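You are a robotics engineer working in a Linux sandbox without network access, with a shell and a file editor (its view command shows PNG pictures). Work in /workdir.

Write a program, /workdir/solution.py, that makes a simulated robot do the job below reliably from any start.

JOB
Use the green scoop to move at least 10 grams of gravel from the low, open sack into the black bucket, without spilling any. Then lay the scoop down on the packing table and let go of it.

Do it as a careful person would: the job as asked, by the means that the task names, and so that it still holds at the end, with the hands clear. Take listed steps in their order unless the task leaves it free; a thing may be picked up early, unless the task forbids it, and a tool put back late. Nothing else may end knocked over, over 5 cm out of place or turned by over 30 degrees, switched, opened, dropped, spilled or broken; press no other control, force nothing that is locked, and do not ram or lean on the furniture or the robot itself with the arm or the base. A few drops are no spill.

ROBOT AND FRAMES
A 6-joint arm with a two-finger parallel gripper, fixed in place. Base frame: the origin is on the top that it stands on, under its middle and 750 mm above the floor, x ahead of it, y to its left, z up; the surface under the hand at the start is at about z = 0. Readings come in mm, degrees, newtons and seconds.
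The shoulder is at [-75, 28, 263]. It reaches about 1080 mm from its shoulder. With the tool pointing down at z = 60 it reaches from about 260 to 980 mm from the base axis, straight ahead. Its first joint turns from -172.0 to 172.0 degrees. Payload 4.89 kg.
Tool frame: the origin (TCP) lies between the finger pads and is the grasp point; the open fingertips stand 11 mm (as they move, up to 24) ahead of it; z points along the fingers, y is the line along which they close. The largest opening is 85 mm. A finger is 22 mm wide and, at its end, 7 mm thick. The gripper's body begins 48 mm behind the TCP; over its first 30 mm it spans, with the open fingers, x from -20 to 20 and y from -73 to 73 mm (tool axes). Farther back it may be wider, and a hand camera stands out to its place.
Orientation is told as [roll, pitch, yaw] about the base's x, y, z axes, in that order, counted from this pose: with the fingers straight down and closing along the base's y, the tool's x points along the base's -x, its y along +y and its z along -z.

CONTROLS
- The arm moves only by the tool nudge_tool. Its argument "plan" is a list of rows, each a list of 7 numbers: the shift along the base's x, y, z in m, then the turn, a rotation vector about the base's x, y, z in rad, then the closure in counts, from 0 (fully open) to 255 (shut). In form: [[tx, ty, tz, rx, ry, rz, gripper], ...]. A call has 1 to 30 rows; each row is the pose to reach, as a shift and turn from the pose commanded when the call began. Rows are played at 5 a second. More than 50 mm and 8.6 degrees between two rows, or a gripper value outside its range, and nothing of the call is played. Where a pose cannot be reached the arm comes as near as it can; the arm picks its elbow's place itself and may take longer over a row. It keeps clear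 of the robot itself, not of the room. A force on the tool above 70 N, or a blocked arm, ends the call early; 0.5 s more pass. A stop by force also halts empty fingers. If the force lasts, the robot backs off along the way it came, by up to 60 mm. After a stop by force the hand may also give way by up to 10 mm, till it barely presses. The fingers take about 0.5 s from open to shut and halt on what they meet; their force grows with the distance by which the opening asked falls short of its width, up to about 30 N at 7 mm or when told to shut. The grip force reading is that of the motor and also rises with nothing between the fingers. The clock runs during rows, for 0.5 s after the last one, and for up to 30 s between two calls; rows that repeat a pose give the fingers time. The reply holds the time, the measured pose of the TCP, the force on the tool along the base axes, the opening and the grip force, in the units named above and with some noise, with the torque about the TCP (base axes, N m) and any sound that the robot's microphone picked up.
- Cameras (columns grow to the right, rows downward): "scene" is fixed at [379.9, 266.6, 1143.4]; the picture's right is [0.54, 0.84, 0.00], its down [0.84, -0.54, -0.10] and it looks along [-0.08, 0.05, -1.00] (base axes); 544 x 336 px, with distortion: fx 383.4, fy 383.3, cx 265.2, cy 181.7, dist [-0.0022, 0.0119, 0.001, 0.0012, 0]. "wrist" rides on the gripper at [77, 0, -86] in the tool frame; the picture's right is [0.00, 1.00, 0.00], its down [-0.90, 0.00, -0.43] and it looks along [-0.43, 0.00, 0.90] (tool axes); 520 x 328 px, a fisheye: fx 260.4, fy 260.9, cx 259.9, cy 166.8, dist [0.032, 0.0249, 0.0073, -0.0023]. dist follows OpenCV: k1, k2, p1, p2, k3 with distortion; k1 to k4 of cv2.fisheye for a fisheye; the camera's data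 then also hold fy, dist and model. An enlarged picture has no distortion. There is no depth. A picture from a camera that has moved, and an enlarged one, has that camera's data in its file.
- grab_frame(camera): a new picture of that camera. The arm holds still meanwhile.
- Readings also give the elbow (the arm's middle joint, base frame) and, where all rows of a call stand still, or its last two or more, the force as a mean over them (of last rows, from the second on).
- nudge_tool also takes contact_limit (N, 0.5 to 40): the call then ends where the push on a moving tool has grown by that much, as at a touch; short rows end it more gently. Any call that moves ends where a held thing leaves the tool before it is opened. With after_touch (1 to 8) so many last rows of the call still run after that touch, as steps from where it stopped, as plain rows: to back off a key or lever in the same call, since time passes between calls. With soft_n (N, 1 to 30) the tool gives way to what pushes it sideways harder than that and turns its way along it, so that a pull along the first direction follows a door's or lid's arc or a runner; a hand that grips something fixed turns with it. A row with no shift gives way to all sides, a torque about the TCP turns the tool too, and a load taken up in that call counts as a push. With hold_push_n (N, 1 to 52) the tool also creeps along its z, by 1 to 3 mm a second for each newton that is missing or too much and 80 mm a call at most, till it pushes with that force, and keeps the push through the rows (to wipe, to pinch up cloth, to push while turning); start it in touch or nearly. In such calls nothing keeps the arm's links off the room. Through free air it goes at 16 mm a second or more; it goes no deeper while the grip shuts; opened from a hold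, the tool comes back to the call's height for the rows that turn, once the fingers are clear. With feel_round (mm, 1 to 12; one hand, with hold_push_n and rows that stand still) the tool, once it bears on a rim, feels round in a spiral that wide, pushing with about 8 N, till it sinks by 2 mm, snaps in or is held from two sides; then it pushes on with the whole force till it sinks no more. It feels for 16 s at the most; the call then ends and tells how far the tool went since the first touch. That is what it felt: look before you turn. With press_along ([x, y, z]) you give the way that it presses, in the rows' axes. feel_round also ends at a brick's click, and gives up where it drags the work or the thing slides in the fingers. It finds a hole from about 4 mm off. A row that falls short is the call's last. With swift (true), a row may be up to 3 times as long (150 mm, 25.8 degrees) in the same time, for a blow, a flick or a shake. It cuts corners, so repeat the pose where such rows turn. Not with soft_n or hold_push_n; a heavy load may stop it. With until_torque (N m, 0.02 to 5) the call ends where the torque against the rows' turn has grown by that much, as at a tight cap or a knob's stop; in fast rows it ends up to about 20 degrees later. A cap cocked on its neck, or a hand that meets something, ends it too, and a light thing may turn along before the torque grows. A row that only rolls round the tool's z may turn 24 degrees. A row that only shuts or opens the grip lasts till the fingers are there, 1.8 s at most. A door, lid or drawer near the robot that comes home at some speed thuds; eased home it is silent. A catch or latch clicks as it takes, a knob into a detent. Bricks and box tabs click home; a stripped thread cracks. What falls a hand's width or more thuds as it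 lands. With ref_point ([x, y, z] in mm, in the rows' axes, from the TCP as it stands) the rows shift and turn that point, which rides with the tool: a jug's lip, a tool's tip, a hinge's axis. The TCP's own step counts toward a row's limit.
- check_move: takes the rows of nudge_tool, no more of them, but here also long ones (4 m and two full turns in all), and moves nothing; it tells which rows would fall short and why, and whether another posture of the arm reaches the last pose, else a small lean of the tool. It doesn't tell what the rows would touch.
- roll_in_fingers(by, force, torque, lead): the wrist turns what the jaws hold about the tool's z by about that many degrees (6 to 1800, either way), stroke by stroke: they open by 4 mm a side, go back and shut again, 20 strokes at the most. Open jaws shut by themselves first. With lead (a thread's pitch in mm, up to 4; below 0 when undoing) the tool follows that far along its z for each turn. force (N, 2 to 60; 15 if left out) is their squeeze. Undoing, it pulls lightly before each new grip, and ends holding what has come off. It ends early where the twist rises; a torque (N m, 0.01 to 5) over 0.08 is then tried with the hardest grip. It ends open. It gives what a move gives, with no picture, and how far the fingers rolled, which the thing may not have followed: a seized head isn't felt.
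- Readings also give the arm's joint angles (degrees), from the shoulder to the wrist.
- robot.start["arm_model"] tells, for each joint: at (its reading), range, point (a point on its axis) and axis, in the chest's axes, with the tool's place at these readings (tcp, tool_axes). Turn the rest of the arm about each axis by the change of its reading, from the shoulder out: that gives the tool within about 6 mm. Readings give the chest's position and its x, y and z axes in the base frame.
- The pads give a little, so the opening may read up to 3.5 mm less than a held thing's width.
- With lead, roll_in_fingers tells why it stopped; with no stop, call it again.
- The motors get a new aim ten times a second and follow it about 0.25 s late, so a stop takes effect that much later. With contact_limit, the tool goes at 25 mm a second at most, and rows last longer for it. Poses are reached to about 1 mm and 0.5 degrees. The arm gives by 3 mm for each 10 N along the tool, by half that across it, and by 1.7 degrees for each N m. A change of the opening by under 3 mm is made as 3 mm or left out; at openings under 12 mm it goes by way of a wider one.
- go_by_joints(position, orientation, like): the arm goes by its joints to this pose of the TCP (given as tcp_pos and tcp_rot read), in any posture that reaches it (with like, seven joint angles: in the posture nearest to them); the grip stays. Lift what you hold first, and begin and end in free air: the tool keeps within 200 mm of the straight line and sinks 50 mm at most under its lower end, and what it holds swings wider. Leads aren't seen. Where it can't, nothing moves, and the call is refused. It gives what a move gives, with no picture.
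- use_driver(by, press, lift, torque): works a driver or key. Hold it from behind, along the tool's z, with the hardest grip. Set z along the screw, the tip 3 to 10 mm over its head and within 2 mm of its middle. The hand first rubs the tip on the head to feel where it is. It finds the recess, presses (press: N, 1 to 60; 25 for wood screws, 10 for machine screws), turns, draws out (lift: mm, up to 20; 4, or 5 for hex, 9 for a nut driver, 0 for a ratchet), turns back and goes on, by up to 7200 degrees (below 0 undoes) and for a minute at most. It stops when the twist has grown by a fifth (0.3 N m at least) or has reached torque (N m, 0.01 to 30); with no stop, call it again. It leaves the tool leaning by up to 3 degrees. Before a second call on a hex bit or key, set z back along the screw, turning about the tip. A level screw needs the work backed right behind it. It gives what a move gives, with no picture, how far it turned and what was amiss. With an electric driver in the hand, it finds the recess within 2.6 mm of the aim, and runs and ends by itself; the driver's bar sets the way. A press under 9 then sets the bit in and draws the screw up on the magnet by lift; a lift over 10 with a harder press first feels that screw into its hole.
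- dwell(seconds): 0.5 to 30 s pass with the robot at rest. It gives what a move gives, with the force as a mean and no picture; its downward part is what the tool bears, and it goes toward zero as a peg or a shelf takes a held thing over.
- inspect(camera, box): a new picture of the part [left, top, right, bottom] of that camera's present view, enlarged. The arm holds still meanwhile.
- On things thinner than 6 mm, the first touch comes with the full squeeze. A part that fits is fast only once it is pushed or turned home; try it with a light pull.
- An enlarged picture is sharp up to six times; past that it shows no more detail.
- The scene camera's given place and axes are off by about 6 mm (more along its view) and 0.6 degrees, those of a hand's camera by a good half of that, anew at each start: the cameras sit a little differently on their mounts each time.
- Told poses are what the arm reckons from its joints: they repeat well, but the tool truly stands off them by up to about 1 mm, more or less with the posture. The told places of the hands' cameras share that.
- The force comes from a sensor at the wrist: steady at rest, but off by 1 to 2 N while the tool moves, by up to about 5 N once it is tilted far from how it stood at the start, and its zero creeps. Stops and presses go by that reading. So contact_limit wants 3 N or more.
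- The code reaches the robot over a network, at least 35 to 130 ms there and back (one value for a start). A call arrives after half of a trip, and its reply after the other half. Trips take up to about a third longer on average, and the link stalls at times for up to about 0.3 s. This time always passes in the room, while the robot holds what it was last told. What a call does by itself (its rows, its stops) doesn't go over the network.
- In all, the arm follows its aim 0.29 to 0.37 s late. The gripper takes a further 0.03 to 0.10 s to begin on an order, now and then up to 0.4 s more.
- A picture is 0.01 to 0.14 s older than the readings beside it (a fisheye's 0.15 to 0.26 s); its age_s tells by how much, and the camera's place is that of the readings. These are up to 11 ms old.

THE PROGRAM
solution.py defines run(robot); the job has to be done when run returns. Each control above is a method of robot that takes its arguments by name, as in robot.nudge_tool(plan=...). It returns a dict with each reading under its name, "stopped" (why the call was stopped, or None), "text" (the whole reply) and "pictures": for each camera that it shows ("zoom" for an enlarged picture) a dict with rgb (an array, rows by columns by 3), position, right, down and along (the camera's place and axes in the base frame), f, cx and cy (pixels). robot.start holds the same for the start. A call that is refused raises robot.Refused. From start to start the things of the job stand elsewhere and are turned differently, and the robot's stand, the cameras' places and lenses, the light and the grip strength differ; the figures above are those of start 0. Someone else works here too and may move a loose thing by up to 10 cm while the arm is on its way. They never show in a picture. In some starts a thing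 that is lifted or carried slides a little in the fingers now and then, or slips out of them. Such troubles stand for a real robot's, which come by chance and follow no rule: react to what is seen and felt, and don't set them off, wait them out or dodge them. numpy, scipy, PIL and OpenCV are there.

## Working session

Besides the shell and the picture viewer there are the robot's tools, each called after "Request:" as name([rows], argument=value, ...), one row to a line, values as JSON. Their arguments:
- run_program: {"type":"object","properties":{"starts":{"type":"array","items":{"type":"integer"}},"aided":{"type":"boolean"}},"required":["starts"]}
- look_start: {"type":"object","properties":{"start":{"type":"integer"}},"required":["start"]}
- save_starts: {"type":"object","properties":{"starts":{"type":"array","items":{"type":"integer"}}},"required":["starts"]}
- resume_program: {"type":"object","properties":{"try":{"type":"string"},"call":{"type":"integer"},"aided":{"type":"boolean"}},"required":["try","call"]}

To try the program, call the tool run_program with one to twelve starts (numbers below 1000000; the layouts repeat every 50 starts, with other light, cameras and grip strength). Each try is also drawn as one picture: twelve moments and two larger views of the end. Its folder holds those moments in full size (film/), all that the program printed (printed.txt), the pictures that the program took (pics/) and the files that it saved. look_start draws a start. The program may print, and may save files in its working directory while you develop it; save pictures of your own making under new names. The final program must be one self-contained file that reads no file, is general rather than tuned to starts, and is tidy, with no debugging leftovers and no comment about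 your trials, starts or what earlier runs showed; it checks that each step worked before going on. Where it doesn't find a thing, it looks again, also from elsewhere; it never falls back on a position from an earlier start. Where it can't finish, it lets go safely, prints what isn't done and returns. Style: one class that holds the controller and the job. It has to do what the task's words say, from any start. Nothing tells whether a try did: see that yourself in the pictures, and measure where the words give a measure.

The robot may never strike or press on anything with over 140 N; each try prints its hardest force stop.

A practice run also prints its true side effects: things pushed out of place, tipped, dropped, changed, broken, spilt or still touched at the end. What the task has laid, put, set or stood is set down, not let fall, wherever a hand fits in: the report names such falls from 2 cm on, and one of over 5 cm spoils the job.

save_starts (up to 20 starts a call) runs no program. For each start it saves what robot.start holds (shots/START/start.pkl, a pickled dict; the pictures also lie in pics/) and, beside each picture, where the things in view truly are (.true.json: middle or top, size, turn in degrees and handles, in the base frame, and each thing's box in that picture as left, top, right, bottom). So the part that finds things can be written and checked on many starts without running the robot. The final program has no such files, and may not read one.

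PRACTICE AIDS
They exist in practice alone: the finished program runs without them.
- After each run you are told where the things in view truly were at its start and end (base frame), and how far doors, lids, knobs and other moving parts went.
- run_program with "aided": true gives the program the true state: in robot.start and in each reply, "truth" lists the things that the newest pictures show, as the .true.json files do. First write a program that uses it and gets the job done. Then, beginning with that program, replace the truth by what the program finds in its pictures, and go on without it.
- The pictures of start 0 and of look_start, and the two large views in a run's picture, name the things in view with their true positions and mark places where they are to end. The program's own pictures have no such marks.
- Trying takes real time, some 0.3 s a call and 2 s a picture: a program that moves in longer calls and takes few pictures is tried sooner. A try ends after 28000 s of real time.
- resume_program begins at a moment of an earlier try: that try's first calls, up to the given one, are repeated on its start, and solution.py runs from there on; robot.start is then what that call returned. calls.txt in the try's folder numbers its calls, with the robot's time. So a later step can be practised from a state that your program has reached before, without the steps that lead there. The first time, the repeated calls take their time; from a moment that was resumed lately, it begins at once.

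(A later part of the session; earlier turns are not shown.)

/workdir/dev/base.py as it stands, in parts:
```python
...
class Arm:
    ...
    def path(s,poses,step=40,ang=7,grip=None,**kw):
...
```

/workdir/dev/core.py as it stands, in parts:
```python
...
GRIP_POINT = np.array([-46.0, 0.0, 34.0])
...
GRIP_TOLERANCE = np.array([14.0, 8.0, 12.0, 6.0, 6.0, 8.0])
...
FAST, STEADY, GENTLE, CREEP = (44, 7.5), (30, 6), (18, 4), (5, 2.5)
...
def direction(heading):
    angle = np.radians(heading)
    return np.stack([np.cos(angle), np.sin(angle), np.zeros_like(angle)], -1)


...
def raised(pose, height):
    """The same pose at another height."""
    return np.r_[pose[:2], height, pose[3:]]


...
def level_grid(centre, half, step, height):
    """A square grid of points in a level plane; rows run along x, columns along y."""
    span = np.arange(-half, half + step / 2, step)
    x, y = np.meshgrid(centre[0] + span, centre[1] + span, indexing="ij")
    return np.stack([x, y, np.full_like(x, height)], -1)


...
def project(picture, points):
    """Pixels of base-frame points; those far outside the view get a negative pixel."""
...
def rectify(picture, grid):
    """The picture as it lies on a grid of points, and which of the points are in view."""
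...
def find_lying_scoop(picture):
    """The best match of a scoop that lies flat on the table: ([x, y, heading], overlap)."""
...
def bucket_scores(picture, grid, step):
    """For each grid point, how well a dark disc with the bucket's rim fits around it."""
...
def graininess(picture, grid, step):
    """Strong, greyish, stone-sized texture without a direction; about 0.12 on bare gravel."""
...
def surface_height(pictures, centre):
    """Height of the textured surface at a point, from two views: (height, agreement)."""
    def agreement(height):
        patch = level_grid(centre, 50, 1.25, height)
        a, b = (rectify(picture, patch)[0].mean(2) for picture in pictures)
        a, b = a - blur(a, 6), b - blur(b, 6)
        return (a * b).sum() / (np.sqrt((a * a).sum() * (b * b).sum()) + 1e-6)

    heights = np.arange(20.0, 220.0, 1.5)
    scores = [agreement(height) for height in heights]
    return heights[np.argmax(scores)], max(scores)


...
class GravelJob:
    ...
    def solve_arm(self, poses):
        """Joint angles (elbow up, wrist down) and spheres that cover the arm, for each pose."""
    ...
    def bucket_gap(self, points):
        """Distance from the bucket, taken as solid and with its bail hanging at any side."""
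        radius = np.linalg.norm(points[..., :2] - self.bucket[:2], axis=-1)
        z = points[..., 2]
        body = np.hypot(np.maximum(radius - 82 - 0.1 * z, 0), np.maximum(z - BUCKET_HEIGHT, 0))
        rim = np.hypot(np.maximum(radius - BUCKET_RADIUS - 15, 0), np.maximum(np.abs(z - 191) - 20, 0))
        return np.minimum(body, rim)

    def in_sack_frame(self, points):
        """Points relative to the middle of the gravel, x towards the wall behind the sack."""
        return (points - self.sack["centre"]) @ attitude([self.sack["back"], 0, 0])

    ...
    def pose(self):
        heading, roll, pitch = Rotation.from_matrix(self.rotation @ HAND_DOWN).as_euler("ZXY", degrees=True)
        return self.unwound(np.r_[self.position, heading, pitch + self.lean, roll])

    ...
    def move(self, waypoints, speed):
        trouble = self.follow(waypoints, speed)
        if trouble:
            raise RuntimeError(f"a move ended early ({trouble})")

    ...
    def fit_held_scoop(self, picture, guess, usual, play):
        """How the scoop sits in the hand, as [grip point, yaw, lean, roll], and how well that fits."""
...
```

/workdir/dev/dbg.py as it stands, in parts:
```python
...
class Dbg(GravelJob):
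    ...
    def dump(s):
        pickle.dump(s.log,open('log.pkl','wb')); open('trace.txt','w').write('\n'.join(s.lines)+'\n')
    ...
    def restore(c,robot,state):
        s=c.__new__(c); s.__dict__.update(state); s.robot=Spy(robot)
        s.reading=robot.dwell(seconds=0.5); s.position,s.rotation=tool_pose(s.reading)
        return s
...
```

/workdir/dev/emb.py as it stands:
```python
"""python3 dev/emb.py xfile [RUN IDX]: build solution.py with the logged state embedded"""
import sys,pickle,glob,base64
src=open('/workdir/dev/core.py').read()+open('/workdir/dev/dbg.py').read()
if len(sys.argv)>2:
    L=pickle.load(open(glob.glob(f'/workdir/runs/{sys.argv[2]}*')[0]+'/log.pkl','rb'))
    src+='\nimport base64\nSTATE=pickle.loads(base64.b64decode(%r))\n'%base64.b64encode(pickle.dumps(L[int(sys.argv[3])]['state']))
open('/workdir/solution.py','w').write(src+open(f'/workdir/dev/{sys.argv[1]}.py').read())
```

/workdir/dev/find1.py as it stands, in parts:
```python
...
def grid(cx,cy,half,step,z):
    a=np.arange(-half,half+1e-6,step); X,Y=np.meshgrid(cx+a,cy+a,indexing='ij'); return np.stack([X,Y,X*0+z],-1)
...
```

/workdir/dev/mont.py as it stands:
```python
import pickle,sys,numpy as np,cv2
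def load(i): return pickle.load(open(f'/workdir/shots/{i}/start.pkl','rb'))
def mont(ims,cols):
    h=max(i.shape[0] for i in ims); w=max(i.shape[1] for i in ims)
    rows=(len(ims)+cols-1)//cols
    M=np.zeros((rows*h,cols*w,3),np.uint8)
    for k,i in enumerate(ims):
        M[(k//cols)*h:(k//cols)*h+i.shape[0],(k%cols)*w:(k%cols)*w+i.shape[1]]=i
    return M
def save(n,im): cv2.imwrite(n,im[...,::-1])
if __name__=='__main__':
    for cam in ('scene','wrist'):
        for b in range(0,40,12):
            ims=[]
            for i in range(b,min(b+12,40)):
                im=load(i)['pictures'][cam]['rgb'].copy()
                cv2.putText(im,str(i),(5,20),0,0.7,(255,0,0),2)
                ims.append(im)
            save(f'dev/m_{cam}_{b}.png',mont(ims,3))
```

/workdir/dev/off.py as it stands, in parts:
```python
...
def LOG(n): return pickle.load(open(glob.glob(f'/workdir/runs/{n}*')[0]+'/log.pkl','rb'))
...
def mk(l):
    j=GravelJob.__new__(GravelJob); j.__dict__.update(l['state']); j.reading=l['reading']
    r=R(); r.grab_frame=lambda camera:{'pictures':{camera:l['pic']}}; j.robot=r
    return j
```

```bash
cd /workdir; cat dev/show.py dev/off.py; python3 dev/show.py 024_start1006 | head -12
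```

```text
import sys,pickle,glob; sys.path.insert(0,'/workdir/dev')
from mont import *
run=glob.glob(f"/workdir/runs/{sys.argv[1]}*")[0]
L=pickle.load(open(run+'/log.pkl','rb'))
if len(sys.argv)==2:
    print(' '.join(f"{i}:{l['tag']}:{'w' if l['pic'].get('model')=='fisheye' else 's'}" for i,l in enumerate(L)))
else:
    idx=[int(a) for a in sys.argv[2].split(',')]; ims=[]
    for i in idx:
        im=L[i]['pic']['rgb'].copy(); cv2.putText(im,f"{i} {L[i]['tag']}",(5,20),0,0.6,(255,0,0),2); ims.append(im)
    M=mont(ims,int(sys.argv[3]) if len(sys.argv)>3 else 3)
    if len(sys.argv)>4: M=cv2.resize(M,None,fx=float(sys.argv[4]),fy=float(sys.argv[4]),interpolation=cv2.INTER_AREA)
    save('/workdir/dev/a.png',M)
import sys,pickle,glob; sys.path.insert(0,'/workdir/dev')
from mont import *
exec(open('/workdir/dev/core.py').read())
np.set_printoptions(precision=1,suppress=True,linewidth=200)
def LOG(n): return pickle.load(open(glob.glob(f'/workdir/runs/{n}*')[0]+'/log.pkl','rb'))
class R: pass
def mk(l):
    j=GravelJob.__new__(GravelJob); j.__dict__.update(l['state']); j.reading=l['reading']
    r=R(); r.grab_frame=lambda camera:{'pictures':{camera:l['pic']}}; j.robot=r
    return j
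0:survey:s 1:survey:w 2:survey:w 3:survey:w 4:survey:w 5:take_scoop:s 6:take_scoop:w 7:take_scoop:s 8:take_scoop:w 9:take_scoop:w 10:take_scoop:w 11:take_scoop:w 12:take_scoop:w 13:take_scoop:w 14:take_scoop:w 15:take_scoop:w 16:take_scoop:w 17:take_scoop:w 18:take_scoop:w 19:take_scoop:w 20:take_scoop:w 21:take_scoop:w 22:take_scoop:w 23:take_scoop:w 24:take_scoop:w 25:take_scoop:w 26:take_scoop:w 27:take_scoop:w 28:take_scoop:w 29:take_scoop:w 30:take_scoop:s 31:take_scoop:w 32:take_scoop:w 33:take_scoop:s 34:take_scoop:w 35:take_scoop:w 36:take_scoop:w 37:take_scoop:w 38:take_scoop:w 39:take_scoop:w 40:take_scoop:w 41:take_scoop:w 42:take_scoop:w 43:take_scoop:w 44:take_scoop:w 45:take_scoop:w 46:take_scoop:w 47:take_scoop:w 48:take_scoop:w 49:take_scoop:w 50:take_scoop:w 51:take_scoop:w 52:take_scoop:w 53:take_scoop:w 54:take_scoop:w 55:take_scoop:w 56:take_scoop:w 57:take_scoop:w 58:take_scoop:s 59:take_scoop:w 60:take_scoop:w 61:take_scoop:s 62:take_scoop:w 63:take_scoop:w 64:take_scoop:w 65:take_scoop:w 66:take_scoop:w 67:take_scoop:w 68:take_scoop:w 69:take_scoop:w 70:take_scoop:w 71:take_scoop:w 72:take_scoop:w 73:take_scoop:w 74:take_scoop:w 75:take_scoop:w 76:take_scoop:w 77:take_scoop:w 78:take_scoop:w 79:take_scoop:w 80:take_scoop:w 81:take_scoop:w 82:take_scoop:w 83:take_scoop:w 84:take_scoop:w 85:take_scoop:w 86:take_scoop:s 87:take_scoop:w 88:take_scoop:w 89:take_scoop:s 90:take_scoop:w 91:take_scoop:w 92:take_scoop:w 93:take_scoop:w 94:take_scoop:w 95:take_scoop:w 96:take_scoop:w 97:take_scoop:w 98:take_scoop:w 99:take_scoop:w 100:take_scoop:w 101:take_scoop:w 102:take_scoop:w 103:fill_scoop:w 104:dig:w 105:dig:w 106:dig:w 107:dig:w 108:dig:w 109:fill_scoop:w 110:hover_over_bucket:w 111:hover_over_bucket:w 112:lay_down:w 113:lay_down:w 114:lay_down:w 115:lay_down:w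 116:lay_down:w 117:lay_down:w 118:lay_down:s
```

```bash
cd /workdir; cat > dev/t30.py <<'E'
exec(open('/workdir/dev/off.py').read())
A=LOG('024_start1006'); B=LOG('024_start1007')
ims=[]
for L,i in ((A,12),(A,13),(A,111),(B,21),(B,20),(A,110)):
    p=L[i]['pic']; im=p['rgb'].copy()
    if 'hidden' in p:
        c,_=cv2.findContours(p['hidden'],cv2.RETR_LIST,cv2.CHAIN_APPROX_NONE); cv2.drawContours(im,c,-1,(255,0,0),1)
        b=L[i]['state']['bucket']; a=np.arange(0,360,10.); px=project(p,b+107.5*direction(a))
        for q in px: cv2.circle(im,tuple(int(v) for v in q),1,(255,255,0),-1)
    ims.append(im)
save('/workdir/dev/a.png',mont(ims,3))
for i in (13,17,21,25,29):
    l=A[i]; j=mk(l); planned=np.r_[GRIP_POINT,0,-j.pose()[4],0]
    if l['reading']['opening']<45:
        f,q=j.fit_held_scoop(l['pic'],planned,planned,2*GRIP_TOLERANCE); print(i,f-planned,q,l['reading']['opening'])
E
python3 dev/t30.py
```

```text
13 [ 2.3 -0.8 13.8 -2.3 -3.9 -1. ] 0.8669527896995708 35.7
17 [ 1.7 -0.7 13.5 -3.4 -3.6 -0.6] 0.8884120171673819 35.7
21 [ 1.6 -0.7 13.1 -3.1 -3.2 -0.5] 0.8940677966101694 35.7
25 [ 2.2 -0.8 13.9 -3.4 -3.7 -0.7] 0.8808510638297873 35.7
29 [ 2.4 -0.8 13.4 -3.4 -3.2 -0.7] 0.8841201716738197 35.7
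```

View /workdir/dev/a.png

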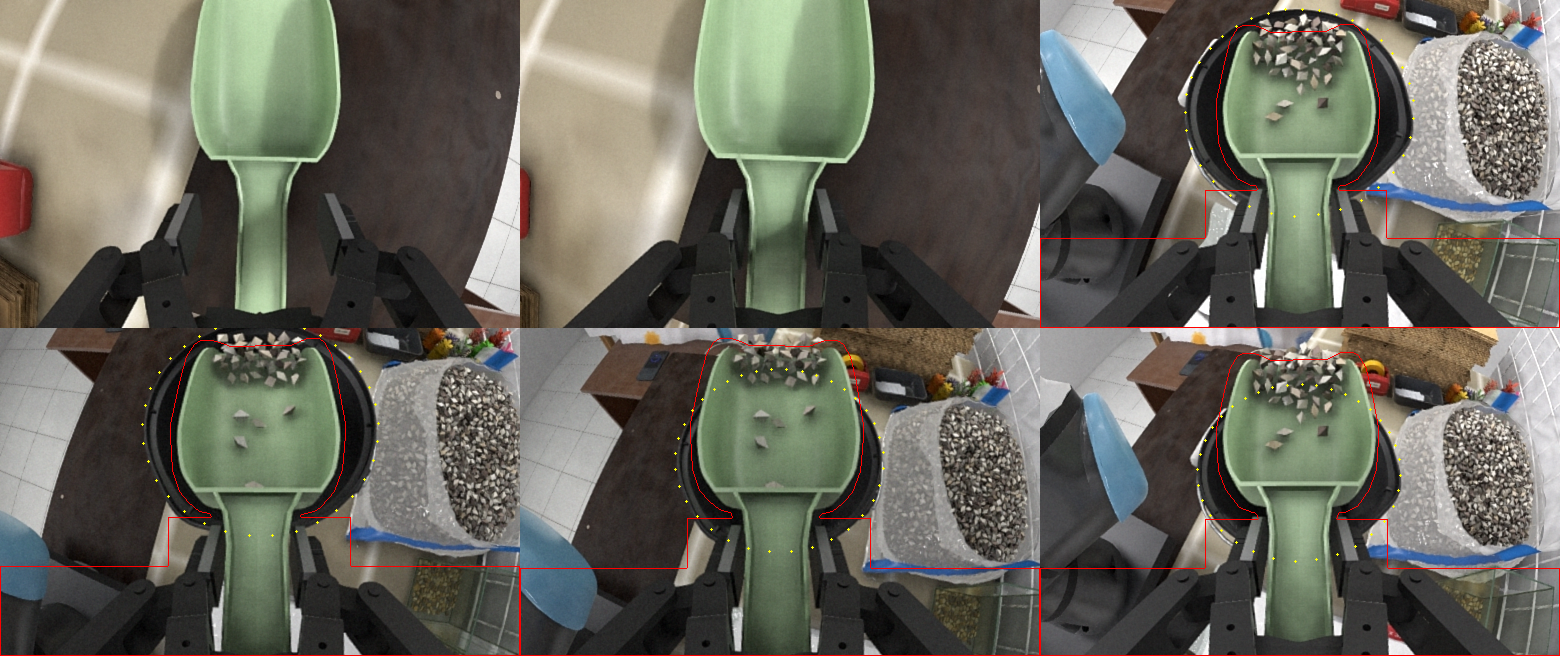

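```bash
cd /workdir; cat > dev/t31.py <<'E'
exec(open('/workdir/dev/off.py').read())
import os
rows=[]; hov=[]
for run in sorted(glob.glob('/workdir/runs/02[0-4]_*')):
    if not os.path.exists(run+'/log.pkl'): continue
    L=pickle.load(open(run+'/log.pkl','rb'))
    bs=[]
    for l in L:
        b=l['state'].get('fit_bias')
        if b is not None and l['state']['grip_point'] is not None and not any(np.allclose(b,x) for x in bs): bs.append(b)
    rows+=bs
    tb=None
    for l in L:
        for t in l['truth'] or []:
            if t['name']=='bucket' and tb is None: tb=np.array(t['centre'])
    for i,l in enumerate(L):
        if l['tag']=='hover_over_bucket' and 'hidden' in l['pic'] and mk(l).pose()[4]>6:
            hov.append((os.path.basename(run),i,l,tb)); break
R_=np.array(rows); print(len(R_)); print('mean',R_.mean(0)); print('sd',R_.std(0)); print('min',R_.min(0)); print('max',R_.max(0))
pickle.dump(hov,open('/workdir/dev/hov.pkl','wb'))
E
python3 dev/t31.py; grep -v "^  File\|^    \|^Traceback\|^$" runs/024_start1012/trace.txt | grep -n "lay_down" | cut -c1-170 | head -14; grep -v "^  File\|^    \|^Traceback\|^$" runs/024_start1001/trace.txt | cut -c1-170| grep -B8 -A3 "left the fingers" | head -16
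python3 - <<'E'
exec(open('/workdir/dev/off.py').read())
L=LOG('024_start1017')
for i,l in enumerate(L):
    for t in l['truth'] or []:
        if t['name']=='bucket': print(i,l['tag'][:5],t['centre'][:2],end='; ')
E
```

```text
45
mean [ 0.4 -0.3  4.2 -0.4 -2.2 -0.4]
sd [2.2 2.4 3.5 1.4 0.9 1.4]
min [-2.8 -6.6 -4.4 -3.6 -4.8 -5.5]
max [ 6.6  4.  11.8  2.   1.2  3. ]
62:track 25 lay_down [-57.2   0.   27.1] 47.5 q 0.98 lip [171.1 388.1 303.6] pitch 22.5 c [228.2 287.9 357.8] ([227.0, 289.0, 358.0], 114.0, 41)
63:  play lay_down 114.0 [187.7, 393.9, 345.6] [-21.0, 32.5, 38.9] [0.1, 0.5, -1.3] [-0.08, 0.01, 0.04] 33.7 24.5 clr 117
64:  play lay_down 119.3 [122.5, 545.7, 311.8] [-0.1, 43.5, -179.5] [2.4, -1.5, -0.8] [0.18, 0.22, 0.14] 33.7 24.5 clr 156
65:track 26 lay_down [-57.2   0.   27.1] 47.5 q 0.88 lip [303.4 547.3 273.6] pitch 4.0 c [179.1 546.3 301.8] ([181.0, 546.0, 302.0], 1.0, 4)
67:  play lay_down 122.3 [123.0, 545.7, 104.8] [-0.1, 43.5, -179.5] [1.8, -1.7, -0.7] [0.18, 0.15, 0.17] 33.7 24.9 clr 73
68:track 27 lay_down [-57.2   0.   27.1] 47.5 q 0.97 lip [303.4 547.3  67. ] pitch 4.0 c [179.1 546.3  95.2] ([181.0, 546.0, 96.0], 0.0, 4)
88:track 36 lay_down [-50.3   0.   37.5] 18.3 q 0.89 lip [418.8 544.  318. ] pitch 18.3 c [305.8 555.9 376. ] ([305.0, 556.0, 377.0], -6.0, 18)
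89:  play lay_down 158.0 [79.9, 544.9, 391.0] [-0.1, 14.2, -179.5] [0.6, -0.4, -1.0] [0.09, 0.09, 0.03] 34.6 27.9 clr 123
90:track 37 lay_down [-50.3   0.   37.5] 18.3 q 0.93 lip [253.4 546.9 342.9] pitch 4.0 c [129.1 545.9 371.1] ([128.0, 545.0, 372.0], 0.0, 4)
92:  play lay_down 161.5 [80.6, 545.4, 114.4] [-0.1, 14.1, -179.5] [0.6, -0.3, -0.6] [0.05, 0.1, 0.03] 34.6 27.8 clr 96
93:track 38 lay_down [-50.    0.   34.9] 21.7 q 0.96 lip [250.3 546.9  59.4] pitch 7.4 c [127.9 545.9  95. ] ([129.0, 546.0, 96.0], 0.0, 4)
94:  play lay_down 166.4 [77.6, 545.5, 36.6] [-0.1, 14.5, -179.6] [1.1, -0.6, 2.7] [0.0, -0.09, -0.01] 34.6 28.1 clr 28
95:track 39 lay_down [-49.9   0.   34.6] 17.3 q 0.96 lip [251.2 546.9  -7. ] pitch 3.0 c [126.4 545.9  19.2] ([127.0, 546.0, 21.0], 0.0, 1)
96:  play lay_down 168.3 [77.5, 545.3, 34.7] [0.0, 14.2, -179.6] [0.4, -0.4, -0.3] [0.08, 0.03, 0.02] 62.4 0.0 clr 28
  play take_scoop 48.1 [42.8, 513.6, 59.0] [0.0, 0.0, -110.5] [0.2, 0.1, 0.0] [-0.01, 0.03, 0.01] 62.0 0.1 clr 45
scoop 12 [ 58.9 556.   69.9] ([60.0, 552.0, 21.0], 70.0, 0)
  play take_scoop 50.3 [43.0, 513.0, 34.2] [0.0, 0.0, -110.5] [0.1, 0.0, 0.3] [0.0, -0.01, -0.01] 62.0 0.1 clr 21
  play take_scoop 52.0 [43.0, 513.0, 34.3] [-0.1, 0.0, -110.5] [0.0, 0.2, 0.6] [-0.04, 0.02, 0.01] 35.3 22.6 clr 21
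  play take_scoop 54.3 [42.8, 512.7, 94.1] [0.0, -0.2, -115.2] [0.8, 0.1, -0.5] [-0.06, 0.1, 0.0] 35.3 23.1 clr 79
  play take_scoop 57.8 [42.7, 512.8, 406.7] [0.0, -0.2, -115.2] [0.5, 0.3, -0.8] [-0.07, 0.06, 0.01] 35.3 23.2 clr 97
track 14 take_scoop [-46.9   0.   42.7] 10.7 q 0.81 lip [112.4 659.5 334.7] pitch 10.7 c [ 61.1 550.9 377.4] ([59.0, 548.0, 379.0], 65.0, 12)
DONE take_scoop 57.8 () None load 0.0 delivered 0.0 lean 10.7 scoop [ 58.9 556.   69.9] 
RuntimeError: the scoop has left the fingers
  play  62.2 [103.0, 512.6, 410.8] [0.0, 1.8, -173.6] [0.2, 0.0, -0.2] [0.0, 0.01, 0.0] 0.0 18.6 clr 110
scoop 15 None ([-55.0, 932.0, -228.0], 12.0, 6)
scoop 16 None ([-56.0, 935.0, -229.0], 12.0, 3)
0 surve [300.0, 310.0]; 1 surve [300.0, 310.0]; 2 surve [300.0, 310.0]; 3 surve [300.0, 310.0]; 4 surve [300.0, 310.0]; 5 take_ [300.0, 310.0]; 6 take_ [300.0, 310.0]; 7 take_ [300.0, 310.0]; 8 take_ [300.0, 310.0]; 9 take_ [300.0, 310.0]; 10 take_ [300.0, 310.0]; 11 take_ [298.0, 310.0]; 12 take_ [299.0, 309.0]; 13 fill_ [299.0, 309.0]; 14 dig [299.0, 309.0]; 15 dig [299.0, 309.0]; 16 dig [299.0, 309.0]; 17 dig [299.0, 309.0]; 18 dig [299.0, 309.0]; 19 fill_ [299.0, 309.0]; 20 hover [299.0, 309.0]; 21 hover [299.0, 309.0]; 22 pour [299.0, 309.0]; 23 pour [299.0, 309.0]; 24 check [299.0, 309.0]; 25 lay_d [299.0, 309.0]; 26 lay_d [299.0, 309.0]; 27 lay_d [299.0, 309.0]; 28 lay_d [299.0, 309.0]; 29 lay_d [299.0, 309.0]; 30 lay_d [299.0, 309.0]; 
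```

View /workdir/runs/024_start1001/film.png

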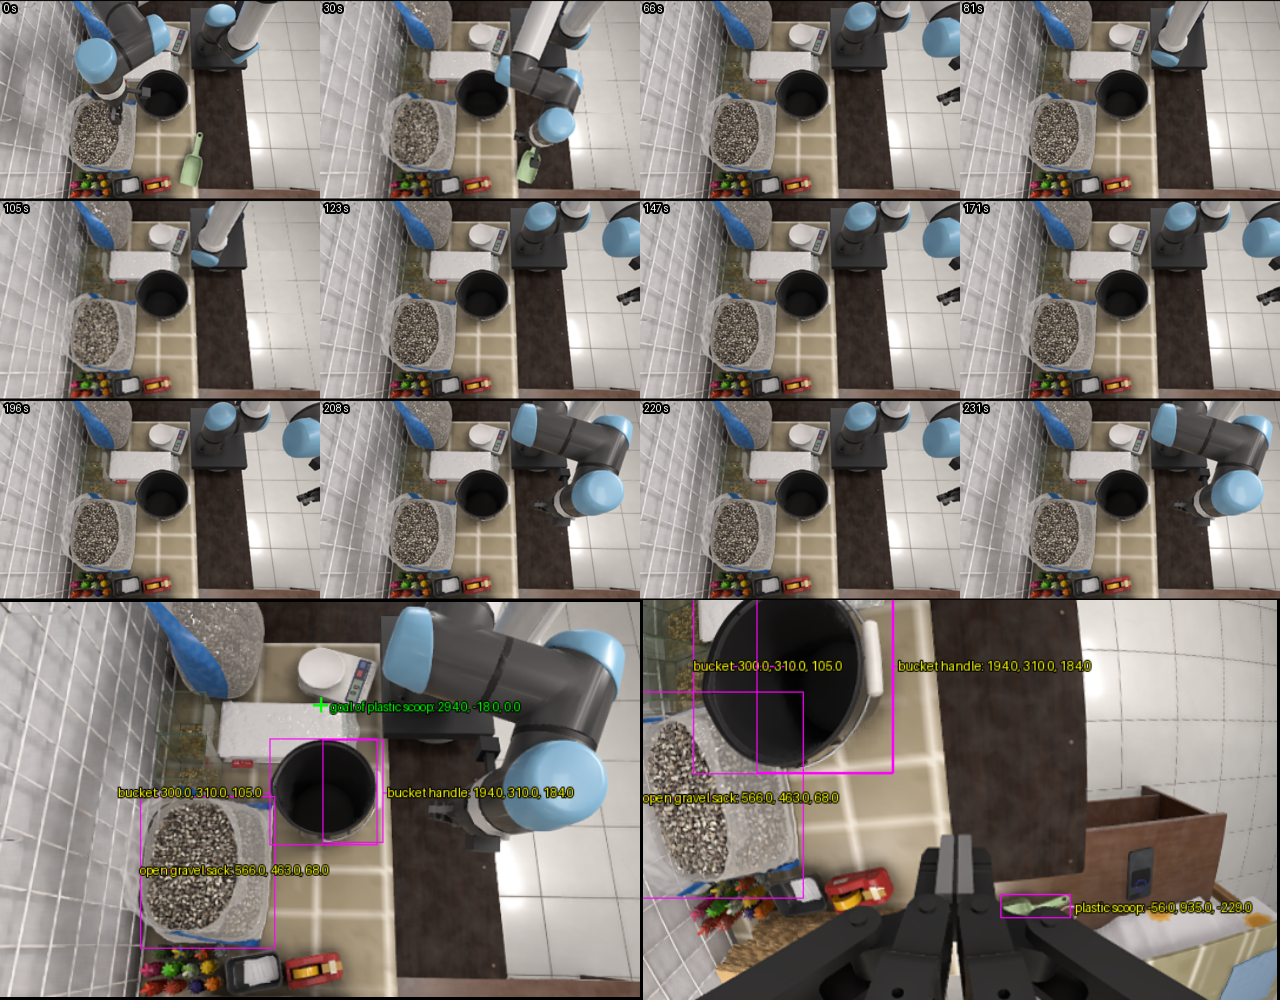

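```bash
cd /workdir; cat > dev/t32.py <<'E'
exec(open('/workdir/dev/off.py').read())
H=pickle.load(open('/workdir/dev/hov.pkl','rb'))
print(len(H))
out=[]
for name,i,l,tb in H:
    p=l['pic']; b=l['state']['bucket']; grid=level_grid(b,150,3,208)
    d=np.linalg.norm(grid[...,:2]-tb[:2],axis=2)
    row=[]
    far=0
    for sh in (-16,-8,0,8,16):
        q={**p,'position':p['position']+sh*np.array(p['along'])}
        s=bucket_scores(q,grid,3); row.append(s[d<25].max()); far=max(far,s[d>40].max())
    out.append((max(row),name[4:],np.round(row,2),round(far,2),round(l['state']['fit_bias'][2],1)))
np.set_printoptions(precision=2)
out.sort(key=lambda r:r[0])
for r in out[:14]: print(*r[1:])
print('far max',max(r[3] for r in out),'median best',np.median([r[0] for r in out]),'argmax hist',np.bincount([np.argmax(r[2]) for r in out]))
print('corr',np.corrcoef([np.argmax(r[2]) for r in out],[r[4] for r in out])[0,1])
E
python3 dev/t32.py; grep "play take" runs/024_start1017/trace.txt | cut -c1-150
```

```text
39
start76 [0.23 0.23 0.24 0.17 0.15] 0.15 0.8
start1007 [0.27 0.23 0.19 0.2  0.16] 0.14 7.1
start1011 [0.27 0.27 0.27 0.22 0.08] 0.11 1.6
start19 [0.28 0.28 0.28 0.15 0.09] 0.13 6.1
start1006 [0.28 0.3  0.25 0.13 0.09] 0.13 11.8
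start27 [0.31 0.27 0.29 0.27 0.18] 0.13 -4.4
start16 [0.27 0.32 0.28 0.32 0.18] 0.16 2.0
start38 [0.27 0.31 0.32 0.26 0.12] 0.15 3.1
start124 [0.32 0.31 0.31 0.28 0.13] 0.13 2.0
start30 [0.31 0.32 0.33 0.25 0.1 ] 0.15 4.9
start1014 [0.33 0.3  0.27 0.27 0.15] 0.17 1.3
start26 [0.35 0.34 0.25 0.21 0.15] 0.19 9.9
start22 [0.3  0.34 0.35 0.17 0.13] 0.11 7.8
start20 [0.35 0.31 0.33 0.21 0.08] 0.13 7.1
far max 0.23 median best 0.3643225 argmax hist [19  8 10  2]
corr -0.0660249334742974
  play take_scoop 14.4 [136.4, 637.8, 330.0] [-0.1, 19.9, 82.9] [-0.4, -0.9, 0.4] [0.13, -0.06, 0.0] 85.1 0.1 clr 241
  play take_scoop 21.8 [143.3, 518.0, 163.8] [-0.1, 0.3, -75.0] [0.0, -0.2, -0.2] [0.01, 0.01, 0.01] 61.9 0.1 clr 106
  play take_scoop 24.2 [141.7, 524.7, 94.3] [-0.1, 0.3, -75.0] [-0.4, -0.5, 0.0] [0.06, -0.06, 0.0] 61.9 0.1 clr 78
  play take_scoop 26.7 [142.6, 523.6, 59.0] [-0.1, 0.3, -75.0] [-0.1, -0.5, -0.2] [0.07, -0.02, -0.01] 61.9 0.0 clr 43
  play take_scoop 28.9 [143.4, 523.6, 34.1] [0.0, 0.3, -75.0] [0.1, -0.2, -0.2] [0.03, 0.02, 0.0] 61.9 0.1 clr 18
  play take_scoop 30.6 [143.2, 523.3, 34.4] [0.0, -0.1, -75.0] [-0.4, 0.1, -0.8] [-0.04, -0.05, 0.0] 34.7 31.7 clr 18
  play take_scoop 32.9 [143.1, 523.0, 93.5] [0.0, -0.1, -75.0] [-0.2, -0.5, -1.3] [0.02, -0.03, -0.02] 34.7 31.5 clr 78
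  play take_scoop 36.4 [143.3, 522.6, 407.1] [0.0, -0.2, -75.0] [-0.2, -0.3, -0.8] [-0.01, -0.05, -0.02] 34.7 32.1 clr 127
```

```bash
cd /workdir; cat > dev/t33.py <<'E'
exec(open('/workdir/dev/off.py').read())
L=LOG('024_start1017'); l=L[11]; j=mk(l); p=j.pose(); print(p, j.hand_length,j.wrist_link,j.side_offset,j.upper_arm,j.forearm,j.bucket)
jt,c,r=j.solve_arm(p); print(jt,l['reading']['joint angles'],l['reading']['elbow'])
g=j.bucket_gap(c)[0]-r
for k in np.argsort(g)[:5]: print(k,c[0,k],round(g[k]))
for i in (10,11,12): print([ (t['name'],t['centre'],t.get('yaw'),t.get('tilt')) for t in L[i]['truth'] if 'bucket' in t['name']])
# how low did the link spheres get over the bucket in all grips, and did the bucket move?
import os
for run in sorted(glob.glob('/workdir/runs/02[0-4]_*')):
    L=pickle.load(open(run+'/log.pkl','rb')); best=999; tb=[]
    for l in L:
        if l['state']['bucket'] is not None and l['tag'] in('take_scoop','lay_down','pour','dig'):
            j=mk(l); _,c,r=j.solve_arm(j.pose()); g=j.bucket_gap(c)[0]-r
            if g.min()<best: best,k,tag=g.min(),g.argmin(),l['tag']
        tb+=[t['centre'] for t in l['truth'] or [] if t['name']=='bucket']
    if best<32: print(os.path.basename(run),round(best),k,tag,np.ptp(tb,axis=0))
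E
python3 dev/t33.py; grep -n "" runs/024_start1017/calls.txt | sed -n 20,34p | cut -c1-100
```

```text
[143.  523.4  34.  104.9   0.    0. ] 242.02211 99.99825999999999 134.05389000000002 425.05302327673536 392.02932667742147 [301. 306. 208.]
[[ 66.3  32.4 119.5 151.9  90.  141.4]] [66.3, 32.4, 0.0, 119.4, 151.7, 90.1, 141.3] [145.2, 210.9, 621.9]
20 [254.  365.5 276. ] 18
19 [221.9 379.6 276. ] 18
18 [185.3 395.6 276. ] 22
17 [148.7 411.7 276. ] 43
21 [214.5 352.6 327.9] 70
[('bucket', [300.0, 310.0, 105.0], -90.0, 0), ('bucket handle', [194.0, 310.0, 184.0], None, None)]
[('bucket', [298.0, 310.0, 105.0], -91.0, 0), ('bucket handle', [192.0, 312.0, 184.0], None, None)]
[('bucket', [299.0, 309.0, 105.0], -91.0, 0), ('bucket handle', [193.0, 311.0, 184.0], None, None)]
020_start19 27 4 take_scoop [0. 0. 0.]
020_start22 18 20 take_scoop [0. 1. 0.]
020_start38 25 4 take_scoop [0. 0. 0.]
021_start18 29 4 take_scoop [0. 0. 0.]
021_start23 13 9 take_scoop [0. 0. 0.]
021_start24 20 20 take_scoop [0. 0. 0.]
021_start26 18 20 take_scoop [0. 0. 0.]
021_start29 18 19 take_scoop [0. 0. 0.]
022_start30 29 20 take_scoop [0. 0. 0.]
022_start32 23 18 take_scoop [0. 0. 0.]
022_start34 14 20 take_scoop [0. 0. 0.]
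022_start35 16 20 take_scoop [0. 0. 0.]
022_start36 25 19 take_scoop [0. 0. 0.]
023_start54 18 19 take_scoop [0. 0. 0.]
023_start76 26 4 take_scoop [0. 0. 0.]
024_start1001 21 20 take_scoop [0. 0. 0.]
024_start1002 18 19 take_scoop [0. 0. 0.]
024_start1007 18 18 take_scoop [0. 0. 0.]
024_start1009 18 20 take_scoop [0. 0. 0.]
024_start1010 18 18 take_scoop [0. 0. 0.]
024_start1012 18 19 take_scoop [0. 0. 0.]
024_start1014 16 20 take_scoop [0. 0. 0.]
024_start1017 18 19 take_scoop [2. 1. 0.]
20:20 21.8 s nudge_tool
21:21 21.9 s grab_frame
22:22 24.2 s nudge_tool
23:23 24.3 s grab_frame
24:24 26.7 s nudge_tool
25:25 26.8 s grab_frame
26:26 28.9 s nudge_tool
27:27 30.6 s nudge_tool
28:28 30.7 s grab_frame
29:29 32.9 s nudge_tool
30:30 36.4 s nudge_tool
31:31 36.5 s grab_frame
32:32 36.7 s check_move
33:33 39.8 s nudge_tool
34:34 39.9 s grab_frame
```

```bash
cd /workdir; cat > dev/x7.py <<'E'
def run(robot):
    j=Dbg.restore(robot,STATE)
    p=j.pose(); p[:2]=[143,523.4]
    for z in (50,44,40,37,34,31):
        j.move([raised(p,z)],CREEP); r=robot.grab_frame(camera='scene')
        print(z,[(t['centre'],t.get('yaw'),t.get('tilt')) for t in r['truth'] if t['name']=='bucket'],j.reading['tcp_pos'])
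E
python3 dev/emb.py x7 024_start1017 10
```

```text
(no output)
```

Request:
resume_program(try="024_start1017", call=25, aided=true)

```text
start 1017: the program ran to its end; ended at 38 s after 13 calls; force stops 0; side effects: bucket is still touched; picture: runs/025_start1017/film.png
truly, at the start (base frame, mm): plastic scoop middle [132.0, 567.0, 21.0], turned 104.0 degrees; open gravel sack middle [566.0, 464.0, 68.0], turned -90.0 degrees; bucket middle [300.0, 310.0, 105.0], turned -90.0 degrees; packing table top top [294.0, -17.0, 0.0], turned -90.0 degrees; bucket handle middle [194.0, 310.0, 184.0], turned to 93.0 degrees (shut 93.0, open -93.0); right near flap middle [320.0, 786.0, 200.0], turned to 0.1 degrees (shut 90.0, open 0.0); right lower flap middle [366.0, 787.0, 197.0], turned to 0.0 degrees (shut 90.0, open 0.0)
truly, at the end (base frame, mm): plastic scoop middle [132.0, 567.0, 21.0], turned 104.0 degrees; open gravel sack middle [566.0, 464.0, 68.0], turned -90.0 degrees; bucket middle [300.0, 310.0, 104.0], turned -90.0 degrees; packing table top top [294.0, -17.0, 0.0], turned -90.0 degrees; tape dispenser middle [319.0, 691.0, 27.0], turned -79.0 degrees; twisted tape scrap middle [165.0, 768.0, 3.0], turned -112.0 degrees; tape roll middle [337.0, 694.0, 46.0], turned to -0.0 degrees (shut 0.0, open 360.0); bucket handle middle [194.0, 309.0, 183.0], turned to 93.0 degrees (shut 93.0, open -93.0); paper slip middle [436.0, 694.0, 5.0], its own corners [[400.0, 710.0, 5.0], [415.0, 661.0, 5.0], [472.0, 678.0, 5.0], [457.0, 728.0, 4.0]], 100% lying open; paper slip middle [447.0, 696.0, 6.0], its own corners [[410.0, 711.0, 6.0], [427.0, 662.0, 5.0], [483.0, 681.0, 5.0], [467.0, 730.0, 5.0]], 100% lying open; paper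 slip middle [451.0, 697.0, 5.0], its own corners [[419.0, 721.0, 4.0], [422.0, 669.0, 5.0], [482.0, 672.0, 4.0], [479.0, 724.0, 4.0]], 100% lying open; small plastic tub middle [455.0, 698.0, 19.0], turned -80.0 degrees; right near flap middle [320.0, 786.0, 200.0], turned to 0.1 degrees (shut 90.0, open 0.0); right lower flap middle [366.0, 787.0, 197.0], turned to 0.0 degrees (shut 90.0, open 0.0); plastic fern middle [535.0, 651.0, 21.0], turned -90.0 degrees; box near wall middle [319.0, 858.0, 200.0], turned to -0.0 degrees (shut 0.0, open 90.0)
truly, parts that move: bucket handle turns from 93 (shut) to -93 (open) degrees: 93 at the start, 93 to 93 on the way, 93 at the end; right near flap turns from 90 (shut) to 0 (open) degrees: 0.1 at the start, 0.1 to 0.1 on the way, 0.1 at the end; right lower flap turns from 90 (shut) to 0 (open) degrees: 0 at the start, 0 to 0 on the way, 0 at the end; right upper flap turns from 90 (shut) to 0 (open) degrees: 0.4 at the start, 0.4 to 0.4 on the way, 0.4 at the end; box near wall turns from 0 (shut) to 90 (open) degrees: -0 at the start, -0 to -0 on the way, -0 at the end; tape roll turns from 0 (shut) to 360 (open) degrees: -0 at the start, -0 to -0 on the way, -0 at the end; left near flap turns from 90 (shut) to 0 (open) degrees: 0.1 at the start, 0.1 to 0.1 on the way, 0.1 at the end
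50 [([300.0, 310.0, 105.0], -90.0, 0)] [142.4, 523.6, 50.1]
44 [([300.0, 310.0, 105.0], -90.0, 0)] [142.8, 523.3, 44.1]
40 [([300.0, 310.0, 105.0], -90.0, 0)] [143.1, 523.4, 40.1]
37 [([300.0, 310.0, 105.0], -90.0, 0)] [143.0, 523.3, 37.0]
34 [([300.0, 310.0, 105.0], -90.0, 0)] [143.1, 523.6, 34.3]
31 [([300.0, 310.0, 104.0], -90.0, 0)] [143.1, 523.9, 31.9]
```

```bash
cd /workdir; ls runs/025_start1017/film | tail -3; python3 - <<'E'
import cv2,glob,numpy as np
f=sorted(glob.glob('/workdir/runs/025_start1017/pics/*scene.png'))[-1]
a=cv2.imread(f); b=cv2.imread('/workdir/runs/025_start1017/film.png')
print(a.shape,b.shape)
cv2.imwrite('/workdir/dev/a.png',np.hstack([cv2.resize(a,None,fx=400/336,fy=400/336),b[-400:,:640]]))
E
```

```text
09_36s.png
10_38s.png
11_38s.png
(336, 544, 3) (1000, 1280, 3)
```

View /workdir/dev/a.png

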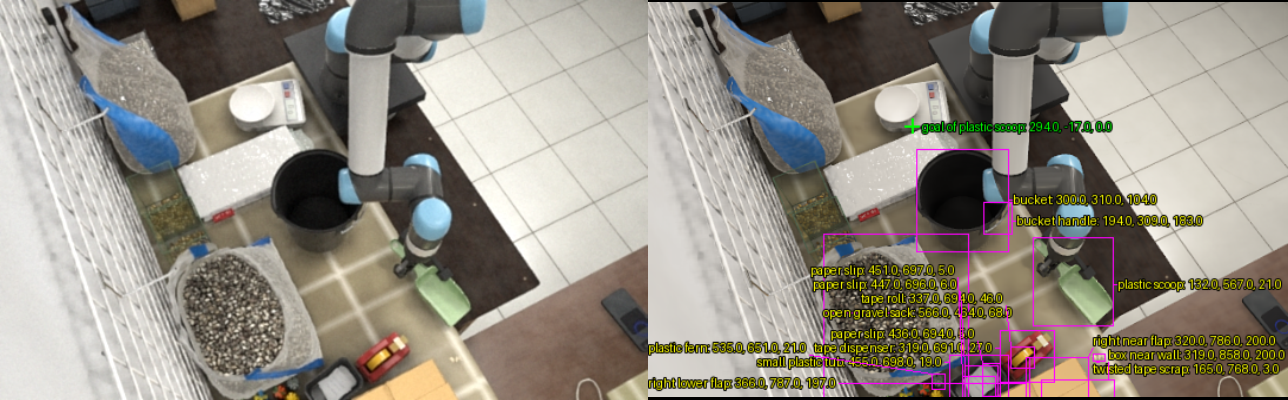

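```bash
cd /workdir; cat > dev/t34.py <<'E'
exec(open('/workdir/dev/off.py').read())
import os,collections
M=collections.defaultdict(list)
for run in sorted(glob.glob(sys.argv[1])):
    if not os.path.exists(run+'/log.pkl'): continue
    n=os.path.basename(run)[9:]
    L=pickle.load(open(run+'/log.pkl','rb'))
    sv=[l for l in L if l['tag']=='survey']
    if len(sv)!=5: M['survey pictures'].append((-len(sv),n))
    l=sv[-3]; M['inspect bucket'].append((bucket_scores(l['pic'],level_grid(l['state']['bucket'],150,3,208),3).max(),n))
    sack=next(l['state']['sack'] for l in L if l['state']['sack'] is not None)
    M['agreement'].append((surface_height([sv[-2]['pic'],sv[-1]['pic']],sack['centre'])[1],n))
    M['half depth'].append((sack['half'][0],n)); M['half len'].append((sack['half'][1],n)); M['level'].append((sack['centre'][2],n)); M['back'].append((sack['back'],n))
    M['sack x'].append((sack['centre'][0],n))
    first=True
    for i,l in enumerate(L):
        s=l['state']; p=l['pic']
        if l['tag'] in('take_scoop','lay_down') and s['grip_point'] is None and p.get('model')=='fisheye' and l['reading']['opening']>45 and n!='1001':
            z=l['reading']['tcp_pos'][2]
            if n=='1006' and i>14 and i<100: continue
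            M['overlap z%d'%(60 if z<70 else 95 if z<110 else 165 if z<200 else 330)].append((find_lying_scoop(p)[1],f'{n}:{i}'))
        if s['grip_point'] is not None: M['opening'].append((l['reading']['opening'],n))
        if l['tag']=='fill_scoop' and first and 'hidden' in p:
            first=False; j=mk(l)
            grid = level_grid(j.sack["centre"], 170, 2.0, j.sack["centre"][2])
            inside = np.linalg.norm(j.in_sack_frame(grid)[..., :2] / j.sack["half"], axis=2) < 0.8
            seen = cv2.erode(rectify(p, grid)[1].astype(np.uint8), np.ones((7, 7), np.uint8)) > 0
            g = graininess(p, grid, 2.0)[inside & seen]; M['gravel n'].append((g.size,n)); M['gravel share'].append((np.mean(g>0.045),n)); M['gravel p30'].append((np.percentile(g,30),n))
    for t in open(run+'/trace.txt'):
        if t.startswith('track'): w=t.split(); M['q '+w[2]].append((float(w[w.index('q')+1]),f'{n}:{w[1]}'))
for k,v in M.items():
    v.sort(); print(k,len(v),'low',[(round(float(a),2),b) for a,b in v[:4]],'median',round(float(np.median([a for a,b in v])),2),'max',round(float(v[-1][0]),2))
E
python3 dev/t34.py '/workdir/runs/02[0-4]_*'
```

```text
inspect bucket 40 low [(0.47, '1007'), (0.48, '54'), (0.49, '29'), (0.5, '76')] median 0.58 max 0.64
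agreement 40 low [(0.59, '27'), (0.71, '1012'), (0.72, '1010'), (0.73, '22')] median 0.78 max 0.84
half depth 40 low [(96.24, '38'), (96.94, '1005'), (97.13, '25'), (97.17, '20')] median 99.05 max 100.93
half len 40 low [(147.11, '1005'), (147.13, '1002'), (147.43, '38'), (148.47, '29')] median 150.37 max 153.44
level 40 low [(114.5, '1006'), (116.0, '18'), (117.5, '1003'), (117.5, '22')] median 122.0 max 128.0
back 40 low [(-0.45, '1005'), (-0.04, '1001'), (-0.01, '1011'), (0.16, '30')] median 1.51 max 3.65
sack x 40 low [(574.58, '16'), (575.79, '1002'), (576.04, '1017'), (577.58, '24')] median 581.63 max 589.1
overlap z330 78 low [(0.72, '1006:117'), (0.83, '1007:144'), (0.91, '36:6'), (0.92, '27:6')] median 0.96 max 0.98
overlap z165 67 low [(0.79, '34:8'), (0.9, '36:10'), (0.91, '36:8'), (0.91, '36:11')] median 0.97 max 0.98
overlap z95 63 low [(0.81, '1005:9'), (0.82, '1006:9'), (0.82, '115:9'), (0.85, '30:9')] median 0.96 max 0.99
overlap z60 50 low [(0.87, '1014:10'), (0.9, '34:10'), (0.91, '1006:12'), (0.91, '1006:100')] median 0.97 max 0.99
opening 838 low [(33.7, '1012'), (33.7, '1012'), (33.7, '1012'), (33.7, '1012')] median 35.3 max 37.4
gravel n 39 low [(4204.0, '1002'), (4798.0, '1017'), (4916.0, '1012'), (5013.0, '54')] median 6552.0 max 7723.0
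gravel share 39 low [(1.0, '1002'), (1.0, '1003'), (1.0, '1005'), (1.0, '1006')] median 1.0 max 1.0
gravel p30 39 low [(0.1, '1002'), (0.1, '1017'), (0.1, '29'), (0.11, '25')] median 0.12 max 0.13
q take_scoop 45 low [(0.68, '19:11'), (0.77, '1010:19'), (0.77, '25:15'), (0.79, '1002:14')] median 0.87 max 0.98
q fill_scoop 81 low [(0.66, '34:13'), (0.68, '1006:103'), (0.77, '36:16'), (0.78, '1014:16')] median 0.88 max 0.97
q dig 210 low [(0.31, '65:14'), (0.32, '23:14'), (0.39, '1014:17'), (0.57, '1006:104')] median 0.83 max 0.92
q hover_over_bucket 158 low [(0.58, '29:20'), (0.62, '54:34'), (0.68, '29:21'), (0.69, '16:20')] median 0.82 max 0.93
q pour 74 low [(0.73, '36:26'), (0.73, '54:36'), (0.74, '1005:26'), (0.74, '115:25')] median 0.84 max 0.95
q lay_down 164 low [(0.65, '1006:115'), (0.67, '54:40'), (0.72, '1002:28'), (0.72, '1003:29')] median 0.89 max 0.99
```

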